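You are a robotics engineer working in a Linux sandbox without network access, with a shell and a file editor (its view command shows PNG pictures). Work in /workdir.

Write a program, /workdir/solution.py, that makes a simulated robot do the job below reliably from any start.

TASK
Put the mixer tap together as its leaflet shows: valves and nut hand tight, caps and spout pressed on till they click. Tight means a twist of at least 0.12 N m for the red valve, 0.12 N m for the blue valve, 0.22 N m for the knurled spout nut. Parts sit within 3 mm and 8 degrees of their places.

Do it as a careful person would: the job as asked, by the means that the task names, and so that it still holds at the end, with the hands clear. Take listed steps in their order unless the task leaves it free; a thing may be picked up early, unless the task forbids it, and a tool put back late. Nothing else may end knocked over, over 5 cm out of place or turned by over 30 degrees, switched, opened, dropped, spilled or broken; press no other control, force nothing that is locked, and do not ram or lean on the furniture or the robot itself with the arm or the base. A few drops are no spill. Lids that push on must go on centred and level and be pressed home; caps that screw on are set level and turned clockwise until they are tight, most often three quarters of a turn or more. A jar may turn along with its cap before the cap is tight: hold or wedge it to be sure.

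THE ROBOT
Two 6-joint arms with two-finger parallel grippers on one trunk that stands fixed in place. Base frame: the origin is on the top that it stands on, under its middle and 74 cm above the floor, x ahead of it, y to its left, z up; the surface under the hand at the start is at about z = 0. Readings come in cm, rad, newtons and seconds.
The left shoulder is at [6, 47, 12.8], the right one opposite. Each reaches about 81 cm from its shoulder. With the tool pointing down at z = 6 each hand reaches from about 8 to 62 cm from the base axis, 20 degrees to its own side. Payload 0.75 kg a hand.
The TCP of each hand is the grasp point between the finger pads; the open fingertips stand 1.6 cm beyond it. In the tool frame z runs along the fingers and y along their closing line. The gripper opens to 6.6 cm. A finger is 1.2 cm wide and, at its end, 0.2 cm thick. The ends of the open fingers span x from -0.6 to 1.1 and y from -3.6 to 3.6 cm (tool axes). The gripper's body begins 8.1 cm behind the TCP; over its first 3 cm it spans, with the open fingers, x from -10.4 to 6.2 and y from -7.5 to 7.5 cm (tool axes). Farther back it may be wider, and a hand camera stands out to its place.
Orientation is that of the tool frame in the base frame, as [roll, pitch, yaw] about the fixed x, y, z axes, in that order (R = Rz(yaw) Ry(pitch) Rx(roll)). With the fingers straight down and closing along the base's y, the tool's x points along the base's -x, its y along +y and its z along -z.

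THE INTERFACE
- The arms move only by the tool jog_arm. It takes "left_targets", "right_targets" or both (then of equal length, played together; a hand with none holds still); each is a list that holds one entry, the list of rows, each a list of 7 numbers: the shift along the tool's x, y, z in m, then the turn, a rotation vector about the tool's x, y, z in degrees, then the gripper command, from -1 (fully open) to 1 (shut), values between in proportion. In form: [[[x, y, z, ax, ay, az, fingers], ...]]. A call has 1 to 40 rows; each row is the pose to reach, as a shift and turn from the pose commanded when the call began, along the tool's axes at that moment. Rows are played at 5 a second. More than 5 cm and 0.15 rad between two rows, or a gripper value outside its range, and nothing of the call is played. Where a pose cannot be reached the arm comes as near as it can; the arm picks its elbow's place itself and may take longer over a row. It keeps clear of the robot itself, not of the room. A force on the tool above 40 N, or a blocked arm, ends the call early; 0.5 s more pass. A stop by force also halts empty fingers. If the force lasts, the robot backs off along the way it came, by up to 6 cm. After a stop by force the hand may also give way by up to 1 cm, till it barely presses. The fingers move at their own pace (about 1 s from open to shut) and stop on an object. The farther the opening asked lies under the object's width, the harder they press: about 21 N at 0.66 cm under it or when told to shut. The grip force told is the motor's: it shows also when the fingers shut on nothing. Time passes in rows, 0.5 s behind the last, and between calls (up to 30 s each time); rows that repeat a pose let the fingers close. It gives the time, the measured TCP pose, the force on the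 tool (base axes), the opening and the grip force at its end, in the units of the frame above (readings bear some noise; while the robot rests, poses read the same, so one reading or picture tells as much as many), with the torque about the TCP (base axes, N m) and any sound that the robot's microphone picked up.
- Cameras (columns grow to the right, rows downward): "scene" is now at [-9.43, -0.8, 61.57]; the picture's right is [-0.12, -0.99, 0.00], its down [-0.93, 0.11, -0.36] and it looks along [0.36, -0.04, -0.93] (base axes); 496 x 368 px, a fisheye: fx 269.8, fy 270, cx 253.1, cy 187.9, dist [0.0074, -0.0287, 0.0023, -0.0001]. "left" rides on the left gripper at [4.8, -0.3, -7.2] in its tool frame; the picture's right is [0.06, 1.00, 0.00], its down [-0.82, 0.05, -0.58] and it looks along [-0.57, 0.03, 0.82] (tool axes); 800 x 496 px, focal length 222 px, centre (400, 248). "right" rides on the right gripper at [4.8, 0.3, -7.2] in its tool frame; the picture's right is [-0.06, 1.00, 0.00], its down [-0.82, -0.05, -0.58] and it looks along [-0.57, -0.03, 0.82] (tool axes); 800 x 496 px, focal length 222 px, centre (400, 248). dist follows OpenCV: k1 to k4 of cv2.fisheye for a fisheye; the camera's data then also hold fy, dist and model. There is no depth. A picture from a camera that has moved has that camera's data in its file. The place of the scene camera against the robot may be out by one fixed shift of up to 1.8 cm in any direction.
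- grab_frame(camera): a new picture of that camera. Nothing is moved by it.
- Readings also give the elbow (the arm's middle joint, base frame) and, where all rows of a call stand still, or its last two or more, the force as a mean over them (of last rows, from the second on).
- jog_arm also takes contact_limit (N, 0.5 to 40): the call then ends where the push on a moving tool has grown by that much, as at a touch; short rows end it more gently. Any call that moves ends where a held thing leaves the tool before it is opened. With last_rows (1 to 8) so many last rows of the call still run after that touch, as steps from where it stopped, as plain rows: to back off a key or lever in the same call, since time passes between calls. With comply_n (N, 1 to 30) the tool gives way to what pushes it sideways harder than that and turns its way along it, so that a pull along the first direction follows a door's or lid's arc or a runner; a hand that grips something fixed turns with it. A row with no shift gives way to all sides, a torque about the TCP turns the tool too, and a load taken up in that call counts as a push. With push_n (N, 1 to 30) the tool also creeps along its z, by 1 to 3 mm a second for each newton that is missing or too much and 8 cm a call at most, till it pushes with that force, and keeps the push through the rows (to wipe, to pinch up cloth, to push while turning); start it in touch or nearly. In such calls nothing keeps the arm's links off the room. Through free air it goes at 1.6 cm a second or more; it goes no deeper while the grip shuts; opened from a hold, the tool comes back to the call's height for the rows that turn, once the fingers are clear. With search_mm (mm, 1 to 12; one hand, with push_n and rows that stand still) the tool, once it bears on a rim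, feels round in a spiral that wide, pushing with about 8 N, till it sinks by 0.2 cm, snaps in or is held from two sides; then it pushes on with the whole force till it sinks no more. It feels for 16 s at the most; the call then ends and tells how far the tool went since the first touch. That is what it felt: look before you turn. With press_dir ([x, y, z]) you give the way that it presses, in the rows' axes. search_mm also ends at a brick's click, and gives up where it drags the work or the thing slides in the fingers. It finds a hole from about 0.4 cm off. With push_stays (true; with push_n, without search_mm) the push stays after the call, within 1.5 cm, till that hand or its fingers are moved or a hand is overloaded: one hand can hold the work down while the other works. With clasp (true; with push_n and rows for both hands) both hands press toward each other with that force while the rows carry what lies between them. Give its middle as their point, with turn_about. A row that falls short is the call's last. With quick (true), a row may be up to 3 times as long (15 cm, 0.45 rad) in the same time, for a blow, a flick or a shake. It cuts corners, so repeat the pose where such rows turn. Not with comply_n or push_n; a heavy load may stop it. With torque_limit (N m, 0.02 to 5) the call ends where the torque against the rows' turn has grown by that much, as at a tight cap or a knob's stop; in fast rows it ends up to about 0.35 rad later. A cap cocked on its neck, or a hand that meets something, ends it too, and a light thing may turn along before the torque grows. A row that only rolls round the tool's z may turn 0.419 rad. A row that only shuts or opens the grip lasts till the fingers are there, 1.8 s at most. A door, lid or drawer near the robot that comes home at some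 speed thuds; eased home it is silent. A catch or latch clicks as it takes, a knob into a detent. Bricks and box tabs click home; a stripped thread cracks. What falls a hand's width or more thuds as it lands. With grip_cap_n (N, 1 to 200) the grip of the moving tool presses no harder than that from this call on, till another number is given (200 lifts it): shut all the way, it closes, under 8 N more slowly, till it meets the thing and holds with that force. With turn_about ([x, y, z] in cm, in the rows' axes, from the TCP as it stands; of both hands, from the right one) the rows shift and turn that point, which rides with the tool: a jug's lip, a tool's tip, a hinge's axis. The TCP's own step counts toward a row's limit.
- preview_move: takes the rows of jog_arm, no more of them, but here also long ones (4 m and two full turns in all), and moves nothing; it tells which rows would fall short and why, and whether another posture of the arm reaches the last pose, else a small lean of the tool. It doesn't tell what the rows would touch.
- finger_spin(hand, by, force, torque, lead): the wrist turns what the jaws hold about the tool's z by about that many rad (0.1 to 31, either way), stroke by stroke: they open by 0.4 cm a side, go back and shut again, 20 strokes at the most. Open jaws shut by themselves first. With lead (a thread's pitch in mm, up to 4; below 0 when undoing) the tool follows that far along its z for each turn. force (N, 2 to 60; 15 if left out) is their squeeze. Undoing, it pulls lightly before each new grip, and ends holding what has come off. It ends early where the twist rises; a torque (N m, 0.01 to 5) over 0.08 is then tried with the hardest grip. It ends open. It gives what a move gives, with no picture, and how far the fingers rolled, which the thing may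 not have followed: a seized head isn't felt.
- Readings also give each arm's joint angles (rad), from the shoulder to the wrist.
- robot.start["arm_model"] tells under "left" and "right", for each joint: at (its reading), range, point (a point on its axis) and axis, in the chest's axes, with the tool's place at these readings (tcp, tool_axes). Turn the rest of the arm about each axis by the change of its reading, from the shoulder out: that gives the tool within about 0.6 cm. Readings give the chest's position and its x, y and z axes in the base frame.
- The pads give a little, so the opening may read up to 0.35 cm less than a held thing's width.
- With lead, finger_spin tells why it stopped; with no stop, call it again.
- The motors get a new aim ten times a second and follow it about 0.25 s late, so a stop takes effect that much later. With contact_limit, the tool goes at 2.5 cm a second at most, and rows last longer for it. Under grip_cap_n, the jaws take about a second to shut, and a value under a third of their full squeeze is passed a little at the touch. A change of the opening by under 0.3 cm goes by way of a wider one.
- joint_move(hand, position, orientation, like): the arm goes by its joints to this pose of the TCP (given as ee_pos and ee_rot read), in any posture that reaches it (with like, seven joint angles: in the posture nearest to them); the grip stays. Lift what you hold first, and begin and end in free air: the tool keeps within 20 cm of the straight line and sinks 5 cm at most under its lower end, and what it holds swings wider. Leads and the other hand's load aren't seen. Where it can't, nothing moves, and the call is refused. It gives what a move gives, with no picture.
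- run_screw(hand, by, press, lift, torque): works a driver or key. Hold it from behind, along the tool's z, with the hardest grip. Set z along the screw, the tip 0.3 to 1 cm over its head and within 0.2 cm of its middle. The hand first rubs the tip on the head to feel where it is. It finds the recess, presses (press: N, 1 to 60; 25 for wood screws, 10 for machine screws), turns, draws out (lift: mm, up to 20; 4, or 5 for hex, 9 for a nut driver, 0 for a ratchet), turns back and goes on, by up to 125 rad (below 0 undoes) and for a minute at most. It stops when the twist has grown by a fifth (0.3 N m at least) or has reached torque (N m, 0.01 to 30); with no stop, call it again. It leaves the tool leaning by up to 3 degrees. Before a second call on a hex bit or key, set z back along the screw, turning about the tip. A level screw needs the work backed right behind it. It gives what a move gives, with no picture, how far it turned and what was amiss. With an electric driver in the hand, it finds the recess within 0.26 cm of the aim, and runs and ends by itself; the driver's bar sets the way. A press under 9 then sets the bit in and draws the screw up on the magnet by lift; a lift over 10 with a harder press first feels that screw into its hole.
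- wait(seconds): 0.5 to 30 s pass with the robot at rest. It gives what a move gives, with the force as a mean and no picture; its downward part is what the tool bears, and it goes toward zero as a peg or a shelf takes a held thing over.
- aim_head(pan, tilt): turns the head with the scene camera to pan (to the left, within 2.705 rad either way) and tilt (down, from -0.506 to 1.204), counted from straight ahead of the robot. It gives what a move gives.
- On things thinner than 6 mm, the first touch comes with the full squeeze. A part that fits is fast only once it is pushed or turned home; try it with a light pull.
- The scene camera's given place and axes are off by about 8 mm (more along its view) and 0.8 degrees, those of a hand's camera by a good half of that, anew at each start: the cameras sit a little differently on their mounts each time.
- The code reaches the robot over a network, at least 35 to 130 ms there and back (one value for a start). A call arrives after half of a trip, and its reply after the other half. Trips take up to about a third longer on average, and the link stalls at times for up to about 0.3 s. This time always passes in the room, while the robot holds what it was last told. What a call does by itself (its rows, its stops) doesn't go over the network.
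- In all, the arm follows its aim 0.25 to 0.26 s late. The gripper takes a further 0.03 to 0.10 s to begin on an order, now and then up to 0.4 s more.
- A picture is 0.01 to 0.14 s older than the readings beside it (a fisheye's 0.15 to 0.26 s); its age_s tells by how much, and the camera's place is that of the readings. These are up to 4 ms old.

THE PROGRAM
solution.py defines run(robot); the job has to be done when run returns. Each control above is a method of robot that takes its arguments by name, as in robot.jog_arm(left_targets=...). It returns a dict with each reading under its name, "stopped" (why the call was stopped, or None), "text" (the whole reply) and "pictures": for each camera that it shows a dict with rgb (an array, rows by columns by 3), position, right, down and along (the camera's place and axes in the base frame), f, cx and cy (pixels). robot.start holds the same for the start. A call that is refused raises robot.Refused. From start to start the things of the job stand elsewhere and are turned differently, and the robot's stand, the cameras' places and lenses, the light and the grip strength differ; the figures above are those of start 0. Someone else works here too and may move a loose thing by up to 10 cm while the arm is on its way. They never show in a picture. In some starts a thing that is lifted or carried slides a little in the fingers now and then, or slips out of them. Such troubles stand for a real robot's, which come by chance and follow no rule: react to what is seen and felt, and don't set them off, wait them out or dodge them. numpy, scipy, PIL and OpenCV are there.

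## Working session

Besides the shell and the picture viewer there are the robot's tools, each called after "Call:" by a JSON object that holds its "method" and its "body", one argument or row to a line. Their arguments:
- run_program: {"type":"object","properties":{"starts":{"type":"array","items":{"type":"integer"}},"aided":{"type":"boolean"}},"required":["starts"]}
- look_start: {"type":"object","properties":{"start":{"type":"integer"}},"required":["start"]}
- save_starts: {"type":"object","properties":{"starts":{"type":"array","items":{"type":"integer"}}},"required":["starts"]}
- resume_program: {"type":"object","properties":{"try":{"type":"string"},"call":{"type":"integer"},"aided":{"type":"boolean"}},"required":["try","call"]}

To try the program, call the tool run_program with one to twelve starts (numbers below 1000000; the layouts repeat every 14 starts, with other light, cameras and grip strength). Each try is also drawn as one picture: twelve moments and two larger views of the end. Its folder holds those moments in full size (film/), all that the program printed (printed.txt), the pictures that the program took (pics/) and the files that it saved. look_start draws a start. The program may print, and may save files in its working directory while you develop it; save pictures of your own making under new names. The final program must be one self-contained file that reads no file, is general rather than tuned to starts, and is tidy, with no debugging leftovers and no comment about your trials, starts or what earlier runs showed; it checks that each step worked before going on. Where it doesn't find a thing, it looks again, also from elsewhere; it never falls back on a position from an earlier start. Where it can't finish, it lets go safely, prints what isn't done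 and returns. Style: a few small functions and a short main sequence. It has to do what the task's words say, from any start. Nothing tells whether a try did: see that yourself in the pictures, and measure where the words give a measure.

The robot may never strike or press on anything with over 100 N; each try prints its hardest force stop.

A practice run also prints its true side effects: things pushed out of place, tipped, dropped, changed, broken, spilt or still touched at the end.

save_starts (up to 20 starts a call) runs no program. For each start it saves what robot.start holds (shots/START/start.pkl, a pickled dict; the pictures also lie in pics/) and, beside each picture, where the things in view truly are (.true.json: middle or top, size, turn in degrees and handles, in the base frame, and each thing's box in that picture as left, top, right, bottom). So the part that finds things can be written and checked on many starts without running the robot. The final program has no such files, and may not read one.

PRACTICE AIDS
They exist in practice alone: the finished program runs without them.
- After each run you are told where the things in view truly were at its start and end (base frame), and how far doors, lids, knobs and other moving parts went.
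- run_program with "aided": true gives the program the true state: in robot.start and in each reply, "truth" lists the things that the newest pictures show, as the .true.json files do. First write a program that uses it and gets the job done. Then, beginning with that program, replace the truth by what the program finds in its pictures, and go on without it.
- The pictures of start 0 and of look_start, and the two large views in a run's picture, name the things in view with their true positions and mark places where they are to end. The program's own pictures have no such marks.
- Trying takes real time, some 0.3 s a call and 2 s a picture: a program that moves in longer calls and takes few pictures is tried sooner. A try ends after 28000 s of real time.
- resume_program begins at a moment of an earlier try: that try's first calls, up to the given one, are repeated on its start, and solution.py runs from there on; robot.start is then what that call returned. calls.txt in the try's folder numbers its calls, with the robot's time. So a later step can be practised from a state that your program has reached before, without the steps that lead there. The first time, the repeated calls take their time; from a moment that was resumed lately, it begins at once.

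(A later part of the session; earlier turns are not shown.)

```bash
cd /workdir; cat src/0*.py src/10_geometry.py src/20_vision.py src/30_models.py 2>/dev/null
```

```text
"""Puts the mixer tap together as its leaflet shows. Lengths are in cm, angles in rad."""
import collections
import copy
import itertools

import cv2
import numpy as np
from numpy.linalg import inv, norm
from scipy import ndimage
from scipy.optimize import least_squares
from scipy.spatial import ConvexHull
from scipy.spatial.transform import Rotation


class Trouble(Exception):
    """A step that did not work."""


# ---------------------------------------------------------------- geometry

def frame(place=(0, 0, 0), turn=(0, 0, 0)):
    """The pose of a place and a rotation vector. Like the helpers below, it also takes stacks."""
    place, turn = np.broadcast_arrays(np.asarray(place, float), np.asarray(turn, float))
    pose = np.zeros(place.shape[:-1] + (4, 4))
    pose[..., :3, :3] = Rotation.from_rotvec(turn.reshape(-1, 3).copy()).as_matrix().reshape(place.shape + (3,))
    pose[..., :3, 3] = place
    pose[..., 3, 3] = 1
    return pose


def about(axis, angle):
    return frame(turn=np.multiply.outer(angle, np.eye(3)["xyz".index(axis)]))


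def up(height):
    return frame((0, 0, height))


def twist(vector):
    return frame(vector[..., :3], vector[..., 3:6])


def untwist(pose):
    turn = Rotation.from_matrix(pose[..., :3, :3]).as_rotvec()
    return np.concatenate([pose[..., :3, 3], turn], -1)


def apply(pose, points):
    return np.asarray(points, float) @ np.swapaxes(pose[..., :3, :3], -1, -2) + pose[..., None, :3, 3]


def unit(vector):
    return vector / (norm(vector, axis=-1, keepdims=True) + 1e-12)


def heading(pose):
    return np.arctan2(pose[..., 1, 0], pose[..., 0, 0])


def wrap(angle, period=2 * np.pi):
    return (angle + period / 2) % period - period / 2


def lattice(*axes):
    return np.array(list(itertools.product(*axes)), float)


def pointing(place, yaw=0.0, lean=0.0):
    """A tool pose with the fingers down; a lean turns them towards the heading `yaw`."""
    return frame(place) @ about("z", yaw) @ about("y", np.pi - lean)


# ---------------------------------------------------------------- pictures and edge models

class Picture:
    """A picture, its lens, the camera's pose, and the mask of what the fingers leave free."""

    def __init__(self, data):
        self.image = cv2.GaussianBlur(data["rgb"], (0, 0), 0.6)
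        self.focal = np.array([data["f"], data.get("fy", data["f"])])
        self.centre = np.array([data["cx"], data["cy"]]) - 0.5
        self.fisheye = [*data["dist"][::-1], 1] if "dist" in data else None
        self.pose = np.eye(4)
        self.pose[:3] = np.column_stack([data[key] for key in ("right", "down", "along", "position")])
        self.pose = twist(untwist(self.pose))
        self.free = np.pad(np.ones(np.array(self.image.shape[:2]) - 6, "u1"), 3)

    def lens(self, points):
        if self.fisheye is None:
            return points[..., :2] / np.maximum(points[..., 2:], 0.01) * self.focal + self.centre
        radius = norm(points[..., :2], axis=-1, keepdims=True) + 1e-9
        angle = np.arctan2(radius, points[..., 2:])
        bent = np.where(angle < 1.3, angle * np.polyval(self.fisheye, angle ** 2), 9)
        return points[..., :2] / radius * bent * self.focal + self.centre

    def project(self, points):
        return self.lens((points - self.pose[:3, 3]) @ self.pose[:3, :3])

    def rays(self, pixels):
        flat = (pixels - self.centre) / self.focal
        if self.fisheye is not None:
            angle = radius = norm(flat, axis=-1, keepdims=True) + 1e-9
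            for _ in range(5):
                angle = radius / np.polyval(self.fisheye, angle ** 2)
            flat = flat / radius * np.tan(np.minimum(angle, 1.5))
        return unit(np.concatenate([flat, np.ones_like(flat[..., :1])], -1)) @ self.pose[:3, :3].T

    def hide(self, solids, pose, margin=4):
        for solid in solids:
            outline = cv2.convexHull(np.clip(self.project(apply(pose, solid.points)), -3e3, 3e3).round().astype("i4"))
            cv2.fillConvexPoly(self.free, outline, 0)
            cv2.polylines(self.free, [outline], True, 0, 2 * margin)


def sample(image, pixels):
    """The image's values at pixel positions of any shape; zero outside."""
    flat = np.clip(pixels, -9, 9999).astype("f4").reshape(-1, 2)
    padded = np.pad(flat, ((0, -len(flat) % 512), (0, 0))).reshape(-1, 512, 2)
    values = cv2.remap(image, padded, None, cv2.INTER_LINEAR)
    return values.reshape(-1, *image.shape[2:])[:len(flat)].reshape(pixels.shape[:-1] + image.shape[2:])


COLOURS = dict(wood=(190, 140, 80), brass=(190, 150, 50), red=(190, 40, 35), blue=(45, 85, 175),
               green=(50, 150, 60), white=(215, 215, 210), table=(150, 155, 158),
               black=None, bore=None, chrome=None, rim=None)
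MATERIALS = list(COLOURS)


def contrast(inner, outer):
    """The change of colour across an edge between two materials; NaN where it may be any."""
    pair = {inner, outer}
    if inner == outer:
        return np.zeros(3)
    if pair & {"black", "bore"}:
        return np.full(3, -1 / 3 if inner in ("black", "bore") else 1 / 3)
    if pair & {"chrome", "rim"} or pair in ({"wood", "brass"}, {"white", "table"}):
        return np.full(3, np.nan)
    first, second = np.array(COLOURS[inner], float), np.array(COLOURS[outer], float)
    change, mean = first / first.sum() - second / second.sum(), unit(first + second)
    return 1.2 * unit(change - mean * (change @ mean))


CONTRASTS = np.array([[contrast(inner, outer) for outer in MATERIALS] for inner in MATERIALS])


class Solid:
    """A convex piece of one material."""

    def __init__(self, material, points):
        self.material = MATERIALS.index(material)
        self.points = np.asarray(points, float)
        planes = ConvexHull(self.points).equations
        self.planes = planes[np.unique(planes.round(5), axis=0, return_index=True)[1]]
        self.middle = self.points.mean(0)
        self.radius = norm(self.points - self.middle, axis=1).max()

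    def moved(self, pose):
        solid = copy.copy(self)
        solid.points, solid.planes, solid.middle = apply(pose, self.points), self.planes @ inv(pose), apply(pose, [self.middle])[0]
        return solid


def circle(radius, z=0.0, sides=32, y=0.0):
    angles = np.arange(sides) * 2 * np.pi / sides
    return np.column_stack([radius * np.cos(angles), y + radius * np.sin(angles), np.full(sides, z)])


def lathe(material, *profile, **options):
    return Solid(material, np.vstack([circle(radius, z, **options) for radius, z in profile]))


def cylinder(material, radius, bottom, top, **options):
    return lathe(material, (radius, bottom), (radius, top), **options)


def disc(material, radius, z, **options):
    return cylinder(material, radius, z, z + 0.01, **options)


def box(material, xs, ys, zs):
    return Solid(material, lattice(xs, ys, zs))


def first_hits(solids, eye, rays):
    """For each ray the index of the first solid that it meets, or -1."""
    depth, which = np.full(len(rays), np.inf), np.full(len(rays), -1)
    for index, solid in enumerate(solids):
        offset = solid.middle - eye
        near = np.flatnonzero(offset @ offset - (rays @ offset) ** 2 < solid.radius ** 2)
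        slope = rays[near] @ solid.planes[:, :3].T + 1e-12
        reach = -(solid.planes[:, :3] @ eye + solid.planes[:, 3]) / slope
        enter, leave = np.where(slope < 0, reach, 0).max(1), np.where(slope > 0, reach, np.inf).min(1)
        hit = (enter < leave) & (enter < depth[near])
        depth[near[hit]], which[near[hit]] = enter[hit], index
    return which


def silhouette(solid, eye, step):
    """Points on the solid's outline as seen from the eye, `step` rad apart, and their tangents."""
    offsets = solid.points - eye
    ahead = -solid.planes[np.argmax(solid.planes[:, :3] @ eye + solid.planes[:, 3]), :3]
    across = unit(np.cross(ahead, (0.3, 0.5, 0.81)))
    flat = offsets @ np.column_stack([across, np.cross(ahead, across)]) / np.maximum(offsets @ ahead, 1e-3)[:, None]
    corners = solid.points[cv2.convexHull(flat.astype("f4"), returnPoints=False)[:, 0]]
    sides = np.roll(corners, -1, 0) - corners
    along = np.r_[0, np.cumsum(norm(np.cross(sides, unit(corners - eye)), axis=1) / norm(corners + sides / 2 - eye, axis=1))]
    share, side = np.modf(np.interp(np.arange(step / 2, along[-1], step), along, np.arange(len(along))))
    side = side.astype(int)
    return corners[side] + sides[side] * share[:, None], unit(sides[side])


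def visible_edges(picture, solids, pose, gap, others=(), ground="table"):
    """Points on the model's edges that the picture shows, their normals in it and their contrasts."""
    eye = (inv(pose) @ picture.pose)[:3, 3]
    outlines = [silhouette(solid, eye, gap / picture.focal[0]) for solid in solids]
    owner = np.repeat(np.arange(len(solids)), [len(points) for points, _ in outlines])
    points, tangents = map(np.vstack, zip(*outlines))
    pixels = picture.project(apply(pose, points))
    normals = unit(picture.project(apply(pose, points + 0.01 * tangents)) - pixels)[:, ::-1] * (1, -1)
    rays = picture.rays(np.vstack([pixels - 0.5 * normals, pixels + 1.2 * normals])) @ pose[:3, :3]
    inner, outer = first_hits([*solids, *others], eye, rays).reshape(2, -1)
    materials = np.array([solid.material for solid in (*solids, *others)] + [MATERIALS.index(ground)])
    contrasts = CONTRASTS[materials[inner], materials[outer]]
    seen = (inner == owner) & (contrasts != 0).any(1) & (sample(picture.free, pixels) > 0)
    return points[seen], normals[seen], contrasts[seen]


def edge_strength(picture, pixels, normals, contrasts, reach):
    """How clear an edge there is at each pixel step along each normal."""
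    line = pixels[:, None] + np.arange(-reach - 1, reach + 2)[:, None] * normals[:, None]
    aside = normals[:, None, ::-1] * (1, -1)
    colours = sample(picture.image, np.stack([line - aside, line, line + aside])).mean(0)
    change = (colours[:, :-2] - colours[:, 2:]) / (colours[:, 1:-1].mean(2, keepdims=True) / 2 + 60)
    signed = np.einsum("nkc,nc->nk", change, contrasts)
    strength = np.where(np.isnan(signed), norm(change, axis=2) / 2, np.maximum(signed, 0))
    return strength * sample(picture.free, line[:, 1:-1])


def nearest_edges(picture, pixels, normals, contrasts, reach):
    """The distance along each normal to the likeliest edge in the picture, and its weight."""
    strength = edge_strength(picture, pixels, normals, contrasts, reach + 1)
    before, here, after = strength[:, :-2], strength[:, 1:-1], strength[:, 2:]
    steps = np.arange(-reach, reach + 1)
    weights = np.where((here > before) & (here >= after) & (here > 0.03), here / (here + 0.15), 0)
    best = np.arange(len(pixels)), (weights * np.exp(-(steps / reach) ** 2)).argmax(1)
    fraction = 0.5 * (before - after)[best] / ((before - 2 * here + after)[best] - 1e-9)
    return steps[best[1]] + np.clip(fraction, -0.5, 0.5), weights[best]


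class Fit:
    """A model's pose, refined until its edges lie on those of the pictures.

    `spread` tells how far off the guess may be, as shifts along and turns about the pivot's axes.
    """

    def __init__(self, pictures, solids, guess, spread, reaches=(8, 5, 3, 2, 2), gap=3.0, pivot=None, **scene):
        pivot = guess if pivot is None else pivot
        prior, change, local = np.diag(1 / np.maximum(spread, 1e-5) ** 2), np.zeros(6), inv(pivot) @ guess
        self.pose, self.quality, self.count, self.information = guess, 0.0, 0, np.zeros((6, 6))
        for reach in reaches:
            nearby = pivot @ twist(change + np.vstack([np.zeros(6), 1e-4 * np.eye(6)])) @ local
            rows = np.vstack([self.compare(picture, solids, nearby, reach, gap, scene) for picture in pictures])
            if len(rows) < 8:
                self.quality = 0.0
                return
            slopes, distances, weights = rows[:, :6], rows[:, 6], rows[:, 7]
            step = np.zeros(6)
            for share in (1.0, 0.6, 0.4, 0.3):
                misses = (distances - slopes @ step) / max(share * reach, 0.7)
                trust = weights / (1 + misses ** 2) ** 2 / (2 + 0.04 * reach ** 2)
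                self.information = slopes.T @ (slopes * trust[:, None])
                step = np.linalg.solve(self.information + prior, slopes.T @ (trust * distances) - prior @ change)
            change = change + step
            self.pose, self.count = pivot @ twist(change) @ local, len(rows)
            self.quality = np.mean(weights * np.exp(-0.5 * (distances - slopes @ step) ** 2))

    @staticmethod
    def compare(picture, solids, nearby, reach, gap, scene):
        points, normals, contrasts = visible_edges(picture, solids, nearby[0], gap, **scene)
        if not len(points):
            return np.zeros((0, 8))
        pixels = picture.project(apply(nearby, points))
        slopes = ((pixels[1:] - pixels[0]) * normals).sum(2).T / 1e-4
        return np.column_stack([slopes, *nearest_edges(picture, pixels[0], normals, contrasts, reach)])


def scan(picture, solids, guess, shifts, span=1.5, **scene):
    """For each shift of the guess, how well the model's edges lie on the picture's, and what share of them is in view."""
    size = max(norm(solid.middle[:2]) + solid.radius for solid in solids) * picture.focal[0] / norm((guess - picture.pose)[:3, 3])
    points, normals, contrasts = visible_edges(picture, solids, guess, max(size / 5, 2), **scene)
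    if len(points) < 6:
        return np.zeros((2, len(shifts)))
    pixels = picture.project(apply(guess, points) + shifts[:, None])
    steps = span * np.array([-normals, normals, normals[:, ::-1] * (1, -1), normals[:, ::-1] * (-1, 1)])
    inner, outer, ahead, behind = sample(picture.image, pixels + steps[:, None]).astype("f4")
    scale = (inner + outer).sum(2) / 12 + 60
    signed = np.einsum("snc,nc->sn", inner - outer, contrasts.astype("f4"))
    strength = np.where(np.isnan(signed), (norm(inner - outer, axis=2) - norm(ahead - behind, axis=2)) / 2, signed).clip(0) / scale
    free = sample(picture.free, pixels)
    return (free * strength / (strength + 0.15)).sum(1) / (free.sum(1) + 3), free.mean(1)


def colour_masks(picture):
    logs = np.log(picture.image.astype("f4") + 12)
    red_green, green_blue = logs[..., 0] - logs[..., 1], logs[..., 1] - logs[..., 2]
    red = (red_green > 0.75) & (green_blue < 0.4)
    blue = (red_green + green_blue < -0.6) & (green_blue < -0.25)
    wood = (red_green + green_blue > 0.4) & (red_green > 0) & ~red
    dark = picture.image.max(2) < 90
    return dict(red=red, blue=blue, wood=wood, table=~(red | blue | wood), dark=dark, light=~dark)


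def colour_search(picture, probes, guess, spread, pivot, seed=0):
    """The pose near the guess that puts most of the probe points on their colours."""
    masks, random, best = colour_masks(picture), np.random.default_rng(seed), np.zeros(6)
    for blur, share in ((10, 1), (6, 0.5), (4, 0.25), (2, 0.12), (1.5, 0.06)):
        changes = np.vstack([best, best + random.normal(size=(1500, 6)) * spread * share])
        poses = pivot @ twist(changes) @ inv(pivot) @ guess
        scores = -0.3 * ((changes / np.maximum(spread, 1e-9)) ** 2).sum(1)
        for colour, points, weight in probes:
            mask = cv2.GaussianBlur(((masks[colour] - 0.3) * picture.free).astype("f4"), (0, 0), blur)
            scores += weight * sample(mask, picture.project(apply(poses, points))).sum(1)
        best = changes[scores.argmax()]
    return pivot @ twist(best) @ inv(pivot) @ guess


# ---------------------------------------------------------------- the shapes of things

PORT_SPACING, BOARD_TOP, BAR_TOP, SHOULDER, LIP = 9.0, 2.52, 3.45, 6.0, 6.4
LEFT, MIDDLE, RIGHT = PORT_SPACING, 0.0, -PORT_SPACING
PLATE_TOP, STEM_TOP = 3.8, 11.7
TIP_MIDDLE, TIP_END, PAD = 0.33, 1.6, np.array([0.27, 0, 1.1])


def tube(material, radius, bend, angles, pose):
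    """A tube bent round the y axis of the pose."""
    sections = apply(pose @ about("y", angles) @ frame((-bend, 0, 0)), circle(radius, sides=12))
    return [Solid(material, np.vstack(pair)) for pair in zip(sections, sections[1:])]


def port(y):
    return [cylinder("brass", 1.69, BAR_TOP, SHOULDER, y=y), disc("rim", 1.69, SHOULDER, y=y),
            cylinder("brass", 1.18, SHOULDER, LIP, y=y), disc("bore", 0.95, LIP, y=y)]


def valve(colour):
    return [cylinder(colour, 0.83, 0, 0.35), cylinder("brass", 0.85, 0.35, 1.48), cylinder("brass", 1.52, 1.48, 1.8),
            cylinder(colour, 1.35, 1.8, 3.14, sides=6), lathe("brass", (0.37, 3.14), (0.37, 6.44), (0.25, 6.6), sides=16)]


def bush(colour):
    return [cylinder(colour, 0.85, 0, 1.4), disc("bore", 0.4, 1.4), disc("bore", 0.4, -0.01)]


def cap(colour):
    return [lathe(colour, (1.03, 0), (1.03, 1.0), (0.25, 1.25)), disc("bore", 0.5, -0.01)]


def spokes():
    pieces = cylinder("chrome", 0.38, 1, 2.16, sides=12), cylinder("chrome", 0.5, 2.16, 2.9, sides=12)
    return [piece.moved(up(1.08) @ about("z", quarter * np.pi / 2) @ about("y", np.pi / 2))
            for quarter in range(4) for piece in pieces]


def fingers(width, length=3.1):
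    """The two fingers in the tool's frame, from their tips back to that length."""
    tip = np.array([(0.49, 0, 0), (-0.49, 0, 0), (0.49, 0.15, 0), (-0.49, 0.15, 0)])
    slopes = np.array([(0.81, 0.34, -3.1), (-1.17, 0.34, -3.1), (0.6, 1.41, -3.1), (-1.17, 1.41, -3.1)]) / 3.1
    points = np.vstack([tip, tip + slopes * length]) + (TIP_MIDDLE, width / 2, TIP_END)
    return [Solid("black", points * (1, side, 1)) for side in (-1, 1)]


def knuckles(width):
    points = lattice((-2, 2.5), (1.6, 3.5), (-3.5, -5.5)) + (0, width / 2, 0)
    return [Solid("black", points * (1, side, 1)) for side in (-1, 1)]


def hand_balls(width):
    """Balls (x, y, z, radius) that fill the hand, in the tool's frame."""
    rise = np.array([0.15, 0.6, 1.2, 2, 3, 4.4, 6.2])
    radius = 0.1 + 0.24 * rise
    rows = [np.column_stack([x, side * (width / 2 + radius), TIP_END - rise, radius])
            for side in (-1, 1) for x in (radius - 0.16 - 0.38 * rise, 0.82 + 0.19 * rise - radius)]
    rail = [(0, y, -10, 2.2) for y in (-5.6, -3, 3, 5.6)]
    housing = [(x, 0, -11, 3) for x in (-7.8, -4, 0, 3.4)]
    return np.vstack([*rows, *rail, *housing, (-9, 0, -9.5, 1.4), (4.8, 0, -8.2, 1.6), (0, 0, -15.5, 4.5), (0, 0, -20, 4.5)])


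ALL_ROUND = np.radians(np.arange(0, 360, 15))


class Kind:
    """A sort of part, with its foot at the origin.

    It is held `grip` above its foot, where it is `width` wide, from one of the `headings`. On the tap it passes
    over its place with its foot above `clear`, meets it at `entry`, is in it below `inside` and ends at `seat`.
    A `keyed` part has to end in line with the jig. After a fall it may lie at one of the `tilts`, in degrees.
    """

    def __init__(self, name, solids, grip=0, width=0, entry=0, inside=0, seat=0, clear=0,
                 headings=ALL_ROUND, keyed=False, tilts=()):
        self.name, self.solids, self.grip, self.width = name, solids, grip, width
        self.entry, self.inside, self.seat, self.clear = entry, inside, seat, max(clear, entry)
        self.headings, self.keyed, self.round, self.tilts = np.array(headings), keyed, headings is ALL_ROUND, tilts
        self.points = np.vstack([solid.points for solid in solids])
        self.radius, self.height = norm(self.points[:, :2], axis=1).max(), self.points[:, 2].max()
        ends = zip(self.points.min(0), self.points.max(0))
        self.balls = lattice(*(np.linspace(low, high, int((high - low) / 2.5) + 2) for low, high in ends), [0.3])
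        self.opening, self.waist = width + (1.8 if self.height > 1 else 1.25), min(grip, self.height / 2)
        self.colour = dict(brass="wood", white="chrome").get(MATERIALS[solids[0].material], MATERIALS[solids[0].material])

    def resting(self, tilt):
        """Its pose where it rests on the origin at that tilt."""
        turn = about("x", np.radians(tilt))
        points = apply(turn, self.points)
        return frame(-np.r_[(points.min(0) + points.max(0))[:2] / 2, points[:, 2].min()]) @ turn


JIG = [box("wood", (-4.99, 4.82), (-14.35, 14.35), (0.08, BOARD_TOP)),
       box("red", (-4.6, -3.34), (6.6, 11.38), (BOARD_TOP, BOARD_TOP + 0.02)),
       box("blue", (-4.6, -3.34), (-11.38, -6.6), (BOARD_TOP, BOARD_TOP + 0.02)),
       box("brass", (-1.79, 1.79), (-11.42, 11.42), (BOARD_TOP, BAR_TOP)),
       *port(LEFT), *port(MIDDLE), *port(RIGHT)]
RACK = Kind("ring rack", [box("wood", (-2.2, 2.2), (-9, 9), (0, 0.35)), box("wood", (-0.6, 0.6), (-9, 9), (0, 1.5))], 1)
STAND = Kind("spout stand", [box("wood", (-19.35, 3.25), (-2.4, 2.4), (0, 2.9)), box("wood", (3.25, 11.5), (-2.4, 2.4), (0, 0.3)),
                             box("wood", (8.7, 10.7), (-1, 1), (0, 10.2)),
                             *[disc("bore", 1, 2.9).moved(frame((x, 0, 0))) for x in (-9.45, -16.45)]], 2)
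LEAFLET = Kind("leaflet", [Solid("white", [(x, y, z) for x, z in ((0, 0), (13.4, 26.5), (19.3, 0)) for y in (-21, 21)])])

PLATE = Kind("cover plate", [box("chrome", (-2.6, 2.6), (-12.25, 12.25), (0, 1.29)),
                             box("rim", (-2.6, 2.6), (-12.25, 12.25), (1.29, 1.3)),
                             *[disc("chrome", 1.8, 1.3, y=y) for y in (LEFT, MIDDLE, RIGHT)]],
             0.85, 5.2, 4.9, 2.95, BOARD_TOP, clear=LIP, headings=(-np.pi / 2, np.pi / 2), keyed=True)
SEAT = Kind("valve seat", bush("white"), 1.3, 1.7, LIP, 6.05, 3.6, tilts=[90])
LIMITER = Kind("flow limiter", bush("green"), 1.3, 1.7, LIP, 6.05, 3.6, tilts=[90])
RING = Kind("seal ring", tube("black", 0.2, 1.52, np.linspace(0, 2 * np.pi, 17), up(0.2) @ about("x", np.pi / 2)),
            0.5, 3.4, LIP, 6.22, 6.05)
RED_VALVE, BLUE_VALVE = (Kind(f"{colour} valve", valve(colour), 2.65, 2.4, LIP, 5.95, 5.1,
                              headings=np.arange(6) * np.pi / 3, tilts=[104]) for colour in ("red", "blue"))
NUT = Kind("spout nut", [lathe("brass", (2.08, 0), (2.18, 0.15), (2.18, 2.87)), lathe("rim", (2.18, 2.87), (1.73, 3.2)),
                         disc("bore", 0.94, 3.2), disc("rim", 1.8, -0.01)], 1.5, 4.4, LIP, 5.1, 4.15, tilts=[90, 180])
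SHROUD = Kind("valve shroud", [lathe("chrome", (2.24, 0), (1.98, 4.74)), lathe("rim", (1.98, 4.74), (1.4, 5)),
                               disc("chrome", 0.47, 5), disc("rim", 1.95, -0.01)],
              4.2, 4.0, 6.85, 4.3, PLATE_TOP, clear=STEM_TOP, tilts=[91, 180])
HANDLE = Kind("cross handle", [cylinder("chrome", 1.09, 0, 1.99), disc("rim", 1.09, 1.99), disc("chrome", 0.5, 2), *spokes()],
              1.0, 2.5, STEM_TOP, 9.15, 8.8, headings=(np.arange(4) + 0.5) * np.pi / 2, keyed=True)
RED_CAP, BLUE_CAP = (Kind(f"{colour} index cap", cap(colour), 0.7, 2.15, 11.65, 11.47, 10.9, tilts=[180])
                     for colour in ("red", "blue"))
SPOUT = Kind("spout", [cylinder("chrome", 0.85, 0, 2.3), cylinder("rim", 1.35, 2.3, 2.6), cylinder("chrome", 0.94, 2.6, 11.2),
                       *tube("chrome", 0.94, 4.85, np.linspace(0, np.pi, 9), frame((4.85, 0, 11.2))),
                       cylinder("chrome", 0.94, 9.6, 11.2).moved(frame((9.7, 0, 0)))],
             11.0, 1.9, 7.4, 5.9, 5.1, headings=[0], keyed=True, tilts=[-90, 90])


class Part:
    def __init__(self, kind, pose):
        self.kind, self.fitted, self.turned = kind, False, 0.0
        self.put(pose)

    def put(self, pose):
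        self.pose, self.solids = pose, [solid.moved(pose) for solid in self.kind.solids]
        self.upright = pose[2, 2] > 0.85
        self.hulls = [Solid("black", np.vstack([solid.points, solid.points * (1, 1, 0) - (0, 0, 1)])) for solid in self.solids]
```

```bash
cd /workdir; cat src/40_arm.py src/50_calibration.py src/55_finding.py
```

```text
# ---------------------------------------------------------------- arms

UPPER_ARM, ELBOW_BEND, FOREARM, HAND = 30.586, 0.196, 30.0, 19.975
JOINT_LIMITS = np.array([(-3.0, 3.0), (-1.7, 1.2), (0.42, 3.0), (-3.0, 3.0), (0.25, 2.15), (-2.95, 2.95)])
JOINT_AT_REST = np.array([0.3, 0.6, 0.6, 1.5, 1.5, 2.0]) / 1000
WIDEST = 6.6


def sag(joints):
    """How far gravity pulls each joint past its command."""
    return np.array([0, 8 + 21 * np.sin(joints[1] + ELBOW_BEND), 7, 0, 0, 0]) / 1000


def friction(joints):
    """How far each joint trails its command while it moves."""
    return np.array([3, 12 + 8 * abs(np.sin(joints[1] + ELBOW_BEND)), 9, 3, 4.5, 4.5]) / 1000


class Arm:
    """One arm with its camera. Its poses are calibrated and given in the jig's frame."""

    def __init__(self, robot, name):
        self.robot, self.name = robot, name
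        self.side = 1 if name == "left" else -1
        self.shoulder = np.array([6, 47 * self.side, 12.8])
        self.base, self.offsets, self.sounds = np.eye(4), np.zeros(6), ""
        self.read(robot.start)
        self.mount = inv(self.forward(self.joints)) @ Picture(robot.start["pictures"][name]).pose
        self.command, self.trend = self.joints - sag(self.joints) / 3, np.zeros(6)
        self.opening, self.parked, self.jig_views = WIDEST, True, []
        self.part, self.hold, self.dropped = None, None, False

    def elbow(self, joints):
        turned = about("z", -self.side * joints[..., 0]) @ about("y", joints[..., 1] + ELBOW_BEND)
        return frame(self.shoulder) @ turned @ up(UPPER_ARM)

    def forward(self, joints):
        q = np.moveaxis(joints, -1, 0)
        wrist = self.elbow(joints) @ about("y", q[2] - ELBOW_BEND) @ up(FOREARM)
        return wrist @ about("z", -self.side * q[3]) @ about("y", q[4]) @ about("z", -self.side * q[5]) @ up(HAND)

    def inverse(self, pose):
        x, y, z = np.moveaxis(pose[..., :3, 3] - HAND * pose[..., :3, 2] - self.shoulder, -1, 0)
        swing, rise, span = np.arctan2(y, x), np.arctan2(np.hypot(x, y), z), np.sqrt(x * x + y * y + z * z)
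        excess = UPPER_ARM ** 2 - FOREARM ** 2
        upper = rise - np.arccos(np.minimum((span ** 2 + excess) / (2 * UPPER_ARM * span), 1))
        lower = rise + np.arccos(np.minimum((span ** 2 - excess) / (2 * FOREARM * span), 1))
        hand = about("y", -lower) @ about("z", -swing) @ pose
        return np.stack([-self.side * swing, upper - ELBOW_BEND, lower - upper + ELBOW_BEND,
                         -self.side * np.arctan2(hand[..., 1, 2], hand[..., 0, 2]), np.arccos(hand[..., 2, 2].clip(-1, 1)),
                         -self.side * np.arctan2(hand[..., 2, 1], -hand[..., 2, 0])], -1)

    def pose_at(self, joints):
        return self.base @ self.forward(joints + self.offsets)

    def joints_for(self, pose):
        return self.inverse(inv(self.base) @ pose) - self.offsets

    def reaches(self, pose, slack=0.0):
        joints = self.joints_for(pose)
        return ((joints > JOINT_LIMITS[:, 0] - slack) & (joints < JOINT_LIMITS[:, 1] + slack)).all(-1)

    @property
    def pose(self):
        return self.pose_at(self.joints)

    def read(self, reply):
        turn = Rotation.from_euler("xyz", reply[f"{self.name}_ee_rot"]).as_rotvec()
        self.joints = self.inverse(frame(reply[f"{self.name}_ee_pos"], turn))
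        self.width = reply[f"{self.name}_width"]
        self.force, self.torque = (np.array(reply[f"{self.name}_{key}"]) for key in ("contact_force", "wrist_torque"))
        self.sounds += str(reply.get("heard", ""))
        return reply

    def route(self, start, goal, step):
        """Joint angles from one set to another, the tool going round the shoulder at an even climb."""
        ends = self.forward(np.array([start, goal]))
        places = ends[:, :3, 3] - self.shoulder
        polar = np.column_stack([np.hypot(*places.T[:2]), np.arctan2(*places.T[1::-1]), places[:, 2]])
        swing = abs(polar[1, 1] - polar[0, 1]) * polar[:, 0].max()
        turned = max(abs(goal - start)[3:].max(), norm(untwist(inv(ends[0]) @ ends[1])[3:]))
        count = int(max(np.hypot(swing, norm((polar[1] - polar[0])[::2])) / step, turned / 0.11)) + 1
        shares = np.arange(1, count + 1)[:, None] / count
        radius, angle, height = (polar[0] + shares * (polar[1] - polar[0])).T
        blend = start + shares * (goal - start)
        poses = self.forward(blend)
        poses[:, :3, 3] = np.column_stack([radius * np.cos(angle), radius * np.sin(angle), height]) + self.shoulder
        joints = self.inverse(poses)
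        fine = ((joints > JOINT_LIMITS[:, 0] - 0.1) & (joints < JOINT_LIMITS[:, 1] + 0.04)).all()
        return joints if fine else blend

    def move(self, *poses, step=3.5, opening=None):
        """Goes through the poses in free air, pausing at each so as not to cut the corner."""
        self.opening = self.opening if opening is None else min(opening, WIDEST)
        path = [self.joints]
        for pose in poses:
            if not self.reaches(pose, slack=0.05):
                raise Trouble(f"a place is out of the {self.name} arm's reach")
            path.extend([path[-1]] * 2 * (len(path) > 1) + [*self.route(path[-1], self.joints_for(pose), step)])
        stopped = self.follow(path[1:])
        if stopped:
            raise Trouble(f"the {self.name} arm was stopped on its way: {stopped}")

    def settle(self, pose):
        """A slow move that waits till the joints have caught up."""
        path = self.route(self.joints, self.joints_for(pose), 0.8)
        return self.follow([*path, path[-1]])

    def steer(self, pose, point):
        """The change of the shoulder's lift and of the wrist that puts the tool's point where the pose has it."""
        def misses(change):
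            reached = self.pose_at(self.joints + np.insert(change, (0, 1), 0))
            return np.r_[(apply(reached, [point]) - apply(pose, [point]))[0], 10 * untwist(reached @ inv(pose))[5]]
        return np.insert(least_squares(misses, np.zeros(4), method="lm").x, (0, 1), 0)

    def hop(self, pose, point):
        """Brings the tool's point down onto its place in the pose, and presses a little beyond.

        The joints stick, so the last stretch is left to the shoulder, with a trim by the wrist.
        """
        goal = self.joints_for(pose)
        down = np.eye(6)[1] / norm((inv(self.base) @ pose)[:2, 3] - self.shoulder[:2])
        self.settle(self.pose_at(goal - 1.4 * down))
        self.settle(self.pose_at(goal - 0.6 * down))
        for beyond, enough in (0.35, -0.2), (0.25, 0.1), (0.25, 0.1):
            end = self.joints + self.steer(pose, point) * (1, 1, 1, 0.6, 0.6, 0.6) + beyond * down
            self.follow([*np.linspace(self.joints, end, 4)[1:], end])
            if apply(self.pose - pose, [point])[0, 2] < enough:
                break

    def balls(self, joints, width, load=()):
        """Balls that fill the hand, its load and the forearm at these joint angles."""
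        local, poses = np.vstack([hand_balls(width), *load]), self.pose_at(joints)
        elbow = (self.base @ self.elbow(joints + self.offsets))[..., None, :3, 3]
        forearm = elbow + np.linspace(0, 0.85, 6)[:, None] * (apply(poses, [(0, 0, -HAND)]) - elbow)
        return np.concatenate([apply(poses, local[:, :3]), forearm], -2), np.r_[local[:, 3], np.full(6, 3.5)]

    def follow(self, path):
        """Goes through joint angles, each command led by what sag and friction will take; tells why it stopped."""
        commands, first, last = [self.command], self.joints, self.joints
        for joints in path:
            moving = abs(joints - last) > JOINT_AT_REST
            self.trend = np.where(moving, np.sign(joints - last), self.trend)
            command = np.where(moving, joints - sag(joints) + friction(joints) * self.trend, commands[-1])
            stride = untwist(inv(self.forward(commands[-1])) @ self.forward(command))
            rows = int(max(norm(stride[:3]) / 4.6, norm(stride[3:]) / 0.135)) + 1
            commands.extend(np.linspace(commands[-1], command, rows + 1)[1:])
            last = np.where(moving, joints, last)
        for start in range(0, len(commands) - 1, 23):
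            poses = self.forward(np.array(commands[start:start + 24]))
            stopped = self.jog(untwist(inv(poses[0]) @ poses[1:]))["stopped"]
            if stopped:
                self.command = self.joints - sag(self.joints)
                return stopped
        self.command = np.where(last != first, self.joints - sag(self.joints) + friction(self.joints) * self.trend, self.command)
        return None

    def jog(self, twists, **options):
        grip = 1 - 2 * self.opening / WIDEST
        rows = [[*row[:3] / 100, *np.degrees(row[3:]), grip] for row in np.array(twists, float)]
        reply = self.read(self.robot.jog_arm(**{f"{self.name}_targets": [np.array(rows).tolist()]}, **options))
        rest, play = self.joints - sag(self.joints), friction(self.joints) * ("push_n" not in options)
        self.command = rest + np.clip(self.command - rest, -play, play)
        if "left the tool" in str(reply["stopped"]):
            self.dropped = True
            raise Trouble(f"the {self.name} hand lost what it held")
        return reply

    def grip(self, opening):
        self.opening = min(opening, WIDEST)
        self.jog(np.zeros((1, 6)))

    def press(self, force, **options):
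        """Pushes straight down, whichever way the hand leans."""
        self.jog(np.zeros((8, 6)), push_n=force, press_dir=(-self.pose[2, :3]).tolist(), **options)

    def look(self):
        picture = Picture(self.robot.grab_frame(camera=self.name)["pictures"][self.name])
        picture.arm, picture.joints, picture.width = self, self.joints, self.width
        picture.pose = self.pose @ self.mount
        picture.hide(fingers(self.width, 8) + knuckles(self.width), self.pose, margin=3)
        return picture


# ---------------------------------------------------------------- calibration

JIG_PROBES = [("red", lattice([-4], np.linspace(7, 11, 6), [BOARD_TOP]), 3),
              ("blue", lattice([-4], np.linspace(-11, -7, 6), [BOARD_TOP]), 3),
              ("wood", lattice((-4.7, 4.4), np.linspace(-13.8, 13.8, 14), [BOARD_TOP]), 1),
              ("wood", lattice((-4, -1.3, 1.3, 4), (-13.8, 13.8), [BOARD_TOP]), 1),
              ("wood", lattice([-4], (-12, -6, 6, 12), [BOARD_TOP]), 1),
              ("table", lattice([5.6], np.linspace(-13.8, 13.8, 14), [BOARD_TOP]), 1),
              ("table", lattice([-5.7], np.linspace(-13.8, 13.8, 14), [0]), 1),
              ("table", lattice((-4, -1.3, 1.3, 4), (-15.6, 15.6), [1]), 1)]


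def fit_jig(picture):
    masks, best = colour_masks(picture), (-np.inf, None)
    masks = {colour: cv2.GaussianBlur(mask.astype("f4"), (0, 0), 1.5) for colour, mask in masks.items()}
    for yaw in np.radians(np.arange(-45, 46, 5)):
        poses = frame(lattice(np.arange(15, 60), np.arange(-35, 36), [0])) @ about("z", yaw)
        scores = sum(weight * sample(masks[colour], picture.project(apply(poses, points))).sum(1)
                     for colour, points, weight in JIG_PROBES)
        best = max(best, (scores.max(), poses[scores.argmax()]), key=lambda entry: entry[0])
    return Fit([picture], JIG, best[1], (1, 1, 0.7, 0.015, 0.015, 0.05), (4, 3, 2, 2))


def find_jig(robot):
    """The jig's pose in the base frame, as the scene camera sees it."""
    for pan, tilt in (0, 1.0), (-0.25, 0.85), (0.25, 1.1):
        robot.aim_head(pan=pan, tilt=tilt)
        fit = fit_jig(Picture(robot.grab_frame(camera="scene")["pictures"]["scene"]))
        note("jig", fit.quality, fit.pose[:3, 3])
        if fit.quality > 0.25:
            return frame(fit.pose[:3, 3] * (1, 1, 0)) @ about("z", heading(fit.pose))
    raise Trouble("the jig is not to be seen")


def calibrate_mount(arm):
    """Finds how the camera sits on the hand, from the open fingers in its picture."""
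    picture = arm.look()
    picture.pose, picture.free[3:-3, 3:-3] = arm.mount, 1
    solids = fingers(picture.width)
    points, normals, _ = visible_edges(picture, solids, np.eye(4), 3)
    points, normals = points[points[:, 2] > -1.2], normals[points[:, 2] > -1.2]
    outward = 0.12 * normals @ arm.mount[:3, :2].T
    probes = [("dark", points - outward, 1), ("light", points + outward, 1)]
    guess = colour_search(picture, probes, np.eye(4), np.array([0.5, 0.5, 0.5, 0, 0, 0]), np.eye(4))
    picture.free[int(picture.project(apply(guess, [(-1.3, 0, -1.2)]))[0, 1]):] = 0
    picture.hide(knuckles(picture.width), guess)
    fit = Fit([picture], solids, guess, (0.4, 0.4, 0.4, 0.008, 0.008, 0.008))
    if fit.quality > 0.45:
        arm.mount = inv(fit.pose) @ arm.mount
    note("mount", fit.quality)


def sight_jig(picture, solids):
    """Fits the jig in a hand camera's picture; a good fit also refines the arm's calibration."""
    arm = picture.arm
    tool = arm.pose_at(picture.joints)
    picture.pose = tool @ arm.mount
    spread = np.array([1.5, 1.5, 1, 0.06, 0.06, 0.06]) / (1 if len(arm.jig_views) < 3 else 3)
    for attempt in range(4):
        guess = colour_search(picture, JIG_PROBES, np.eye(4), spread, tool, attempt) if attempt else np.eye(4)
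        fit = Fit([picture], solids, guess, spread, (10, 6, 4, 3, 2, 2), gap=4, pivot=tool)
        if fit.quality > 0.42 and fit.count > 120:
            noise = inv(fit.information + 1e-3 * np.eye(6)) * 4 + np.diag([0.05] * 3 + [0.002] * 3) ** 2
            arm.jig_views.append((picture.joints, inv(fit.pose) @ tool, np.linalg.cholesky(inv(noise)).T))
            calibrate_arm(arm)
            return fit
    return None


def calibrate_arm(arm):
    """Solves for the joints' offsets and the base's pose that explain all views of the jig."""
    joints, seen, weights = map(np.array, zip(*arm.jig_views))
    spread = np.array([0.015, 0.015, 0.015, 0.05, 0.05, 0.05, 1.5, 1.5, 1, 0.003, 0.003, 0.015])

    def misses(errors):
        told = arm.first_base @ twist(errors[6:]) @ arm.forward(joints + errors[:6])
        scaled = np.einsum("nij,nj->ni", weights, untwist(inv(told) @ seen))
        return np.r_[(scaled / (1 + (scaled ** 2).sum(1, keepdims=True) / 20) ** 0.25).ravel(), errors / spread]

    errors = least_squares(misses, np.zeros(12), x_scale=spread).x
    arm.offsets, arm.base = errors[:6], arm.first_base @ twist(errors[6:])


# ---------------------------------------------------------------- finding things

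CELL = 0.25
CELLS = lattice(np.arange(-42, 42, CELL), np.arange(-50, 50, CELL), [0]).reshape(336, 400, 3)


def footprint(solids, cells=CELLS):
    """The height of the solids over each cell."""
    heights = np.zeros(cells.shape[:2], "f4")
    for solid in sorted(solids, key=lambda solid: solid.points[:, 2].max()):
        outline = cv2.convexHull(((solid.points - cells[0, 0])[:, 1::-1] / CELL).round().astype("i4"))
        cv2.fillConvexPoly(heights, outline, float(solid.points[:, 2].max()))
    return heights


def widened(heights, margin):
    size = 2 * round(abs(margin) / CELL) + 1
    change = cv2.dilate if margin > 0 else cv2.erode
    return change(heights.astype("f4"), cv2.getStructuringElement(cv2.MORPH_ELLIPSE, (size, size)))


def materials_in(picture):
    """For each pixel the material that its colour tells, as an index: chrome for any grey, rim for any other tint."""
    logs = np.log(cv2.GaussianBlur(picture.image.astype("f4"), (0, 0), 1.0) + 12)
    slope = np.hypot(*(cv2.Sobel(logs, -1, *order, scale=1 / 8) for order in ((1, 0), (0, 1)))).max(2)
    smooth = ((cv2.dilate(slope, np.ones((3, 3))) < 0.02) * picture.free).astype("u1")
    tones = np.log(picture.image.astype("f4") + 12) @ np.array([(1 / 3, 1, 0), (1 / 3, -1, 1), (1 / 3, 0, -1)], "f4")
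    pixels = picture.project(CELLS[48:208:4, 60:340:4])
    table = sample(tones, pixels)[sample(smooth, pixels) > 0]
    tones -= np.median(table, 0) if len(table) else (5, 0, 0)
    light, red_green, green_blue = np.moveaxis(tones, 2, 0)
    plain = smooth * (abs(cv2.blur(tones, (3, 3)) + (0.2, 0, 0)) < (0.37, 0.05, 0.06)).all(2)
    _, regions, sizes, _ = cv2.connectedComponentsWithStats(plain, connectivity=4)
    tests = dict(table=plain * (sizes[:, 4] > 1200)[regions] > 0,
                 red=(red_green > 0.6) & (green_blue < 0.35),
                 blue=(red_green + green_blue < -0.5) & (green_blue < -0.2),
                 green=(red_green < -0.25) & (green_blue > 0.2),
                 wood=(red_green + green_blue > 0.35) & (red_green > 0),
                 black=light < -0.7, rim=abs(red_green) > 0.25)
    return np.select(list(tests.values()), [MATERIALS.index(name) for name in tests], MATERIALS.index("chrome")).astype("u1")


def share_of(pictures, materials, heights):
    """For each cell, the share of the pictures that show one of the materials at its height."""
    points = (CELLS + np.multiply.outer(heights, (0, 0, 1)))[::2, ::2]
    wanted, views, hits = np.isin(MATERIALS, materials).astype("u1"), 0.1, 0
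    for picture in pictures:
        pixels = picture.project(points)
        weight = sample(picture.free, pixels) * np.clip(2.5 * unit(picture.pose[:3, 3] - points)[..., 2] - 0.8, 0, 1)
        views, hits = views + weight, hits + weight * sample(wanted[picture.materials], pixels)
    return cv2.pyrUp((hits / views).astype("f4"))


def best_views(pictures, points, count):
    def merit(picture):
        sight = picture.pose[:3, 3] - np.mean(points, 0)
        return sample(picture.free, picture.project(points)).mean() ** 3 * sight[2] ** 2 / norm(sight) ** 3
    return sorted(pictures, key=merit)[-count:]


def tilt_of(pose):
    return np.arccos(pose[..., 2, 2].clip(-1, 1))


def locate(pictures, kind, guess, within, others=(), wobble=0.004):
    """The fit of a thing near the guess; it may be tilted from it by about `wobble`."""
    steps = np.linspace(-within, within, 2 * int(min(within / 0.12, 12)) + 1)
    shifts, starts = lattice(steps, steps, [0]), []
    pivot = frame(apply(guess, kind.points).mean(0))
    spins = not (kind.round and kind.radius < 4 and abs(guess[2, 2]) > 0.9)
    for turn in [0] if not spins else [-0.3, -0.15, 0, 0.15, 0.3] if kind.radius < 4 else [-0.04, 0, 0.04]:
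        turned = pivot @ about("z", turn) @ inv(pivot) @ guess
        scores = sum(np.prod(scan(picture, kind.solids, turned, shifts), 0) for picture in pictures)
        starts.append((scores.max(), frame(shifts[scores.argmax()]), turned))
    _, shift, turned = max(starts, key=lambda entry: entry[0])
    others = [solid.moved(inv(shift @ turned)) for solid in others if norm(solid.middle - pivot[:3, 3]) < solid.radius + kind.radius + 6]
    return Fit(pictures, kind.solids, shift @ turned, (0.3, 0.3, 0.15, wobble, wobble, 0.1 * spins), (4, 3, 2, 2),
               pivot=shift @ pivot, others=others)


def outline_matches(kind, tilt, shown):
    """Poses at which the outline of a large thing matches a map of where its material shows."""
    window, peaks, chosen = CELLS[:201, :201] - CELLS[100, 100], [], []
    for angle in np.radians(np.arange(-45, 46, 5) if kind is LEAFLET else np.arange(0, 360, 5)):
        pose = about("z", angle) @ kind.resting(tilt)
        inner = footprint([solid.moved(pose) for solid in kind.solids], window) > 0
        outer = widened(inner, 2.4) - widened(inner, 1)
        scores = cv2.filter2D(shown, -1, inner / inner.sum() - 0.6 * outer / outer.sum(), borderType=cv2.BORDER_CONSTANT)
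        tops = np.argwhere(scores == widened(scores, 1))
        peaks += [(scores[i, j], CELLS[i, j], angle, pose) for i, j in tops[np.argsort(scores[tuple(tops.T)])[-3:]]]
    for _, place, angle, pose in sorted(peaks, key=lambda peak: -peak[0]):
        if len(chosen) < 8 and all(norm(place - there) > 4 or abs(wrap(angle - turn)) > 0.25 for there, turn, _ in chosen):
            chosen.append((place, angle, frame(place) @ pose))
    return [pose for _, _, pose in chosen]


def edge_matches(pictures, kind, tilt, allowed, floor):
    """Poses over the allowed cells at which the edges of a small part match those of the pictures."""
    period = 360 if 0 < tilt < 180 else 1 if kind.round else 360 / len(kind.headings)
    matches, chosen = [], []
    for i, j in itertools.product(*(range(0, size, 16) for size in allowed.shape)):
        tile = np.s_[i:i + 16, j:j + 16]
        if not allowed[tile].any():
            continue
        places = (CELLS[tile] + floor[tile][..., None] * (0, 0, 1))[allowed[tile]]
        middle, scores = places.mean(0), np.zeros((4, 16, 16), "f4")
        views = best_views(pictures, middle + circle(2.5, 1, sides=8), 4)
        for angle in np.radians(np.arange(0, period, 22.5)):
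            guess = frame(middle) @ about("z", angle) @ kind.resting(tilt)
            scores[:len(views), allowed[tile]] = [np.prod(scan(view, kind.solids, guess, places - middle), 0) for view in views]
            fused = np.sort(ndimage.maximum_filter(scores, (1, 3, 3)) + 0.2 * scores, 0)[1:].mean(0)[allowed[tile]]
            matches.append((fused.max(), places[fused.argmax()], frame(places[fused.argmax()] - middle) @ guess))
    for _, place, pose in sorted(matches, key=lambda match: -match[0]):
        if len(chosen) < 6 and all(norm(place - there) > 1.5 for there, _ in chosen):
            chosen.append((place, pose))
    return [pose for _, pose in chosen]


def find(pictures, kind, tilt, supports, others):
    """Fits of a thing that rests at this tilt on the table or on the supports, clear of all other solids."""
    floor, rest, large = widened(footprint(supports), 0.4), kind.resting(tilt), kind.radius > 4
    free = (widened(footprint(others), 0.4) == 0) & (floor < 4)
    height = floor + min(apply(rest, [(0, 0, kind.waist)])[0, 2], 0.5 if kind.colour == "chrome" else 3)
    shown = share_of(pictures, ["chrome", "black"] if kind.colour == "chrome" else [kind.colour], height) * free
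    if large:
        guesses = outline_matches(kind, tilt, shown ** 2)
    elif kind.colour == "chrome":
        guesses = edge_matches(pictures, kind, tilt, free & (widened(widened(shown > 0.45, -0.5), 1) > 0), floor)
    else:
        guesses = edge_matches(pictures, kind, tilt, free & (widened(shown > min(0.3 * kind.height, 0.3), 1.7) > 0), floor)
    return [locate(best_views(pictures, apply(guess, kind.balls[:, :3]), 5), kind, guess,
                   0.15 * kind.radius if large else 0.4, [*supports, *others]) for guess in guesses]


def unknown_things(pictures, known):
    """Prisms round whatever else stands on the table."""
    standing, prisms = widened(footprint(known), 2) == 0, []
    for level, top in (0.5, 3), (3, 6), (6, 9), (9, 13):
        standing &= share_of(pictures, [name for name in MATERIALS if name not in ("table", "chrome")], level) > 0.75
        labels, count = ndimage.label(widened(widened(standing, -0.6), 0.6))
        for label in range(1, count + 1):
            outline = cv2.convexHull(CELLS[labels == label][:, :2].astype("f4"))[:, 0]
            prisms.append(Solid("black", [(x, y, z) for x, y in outline for z in (-1, top)]))
    return prisms
```

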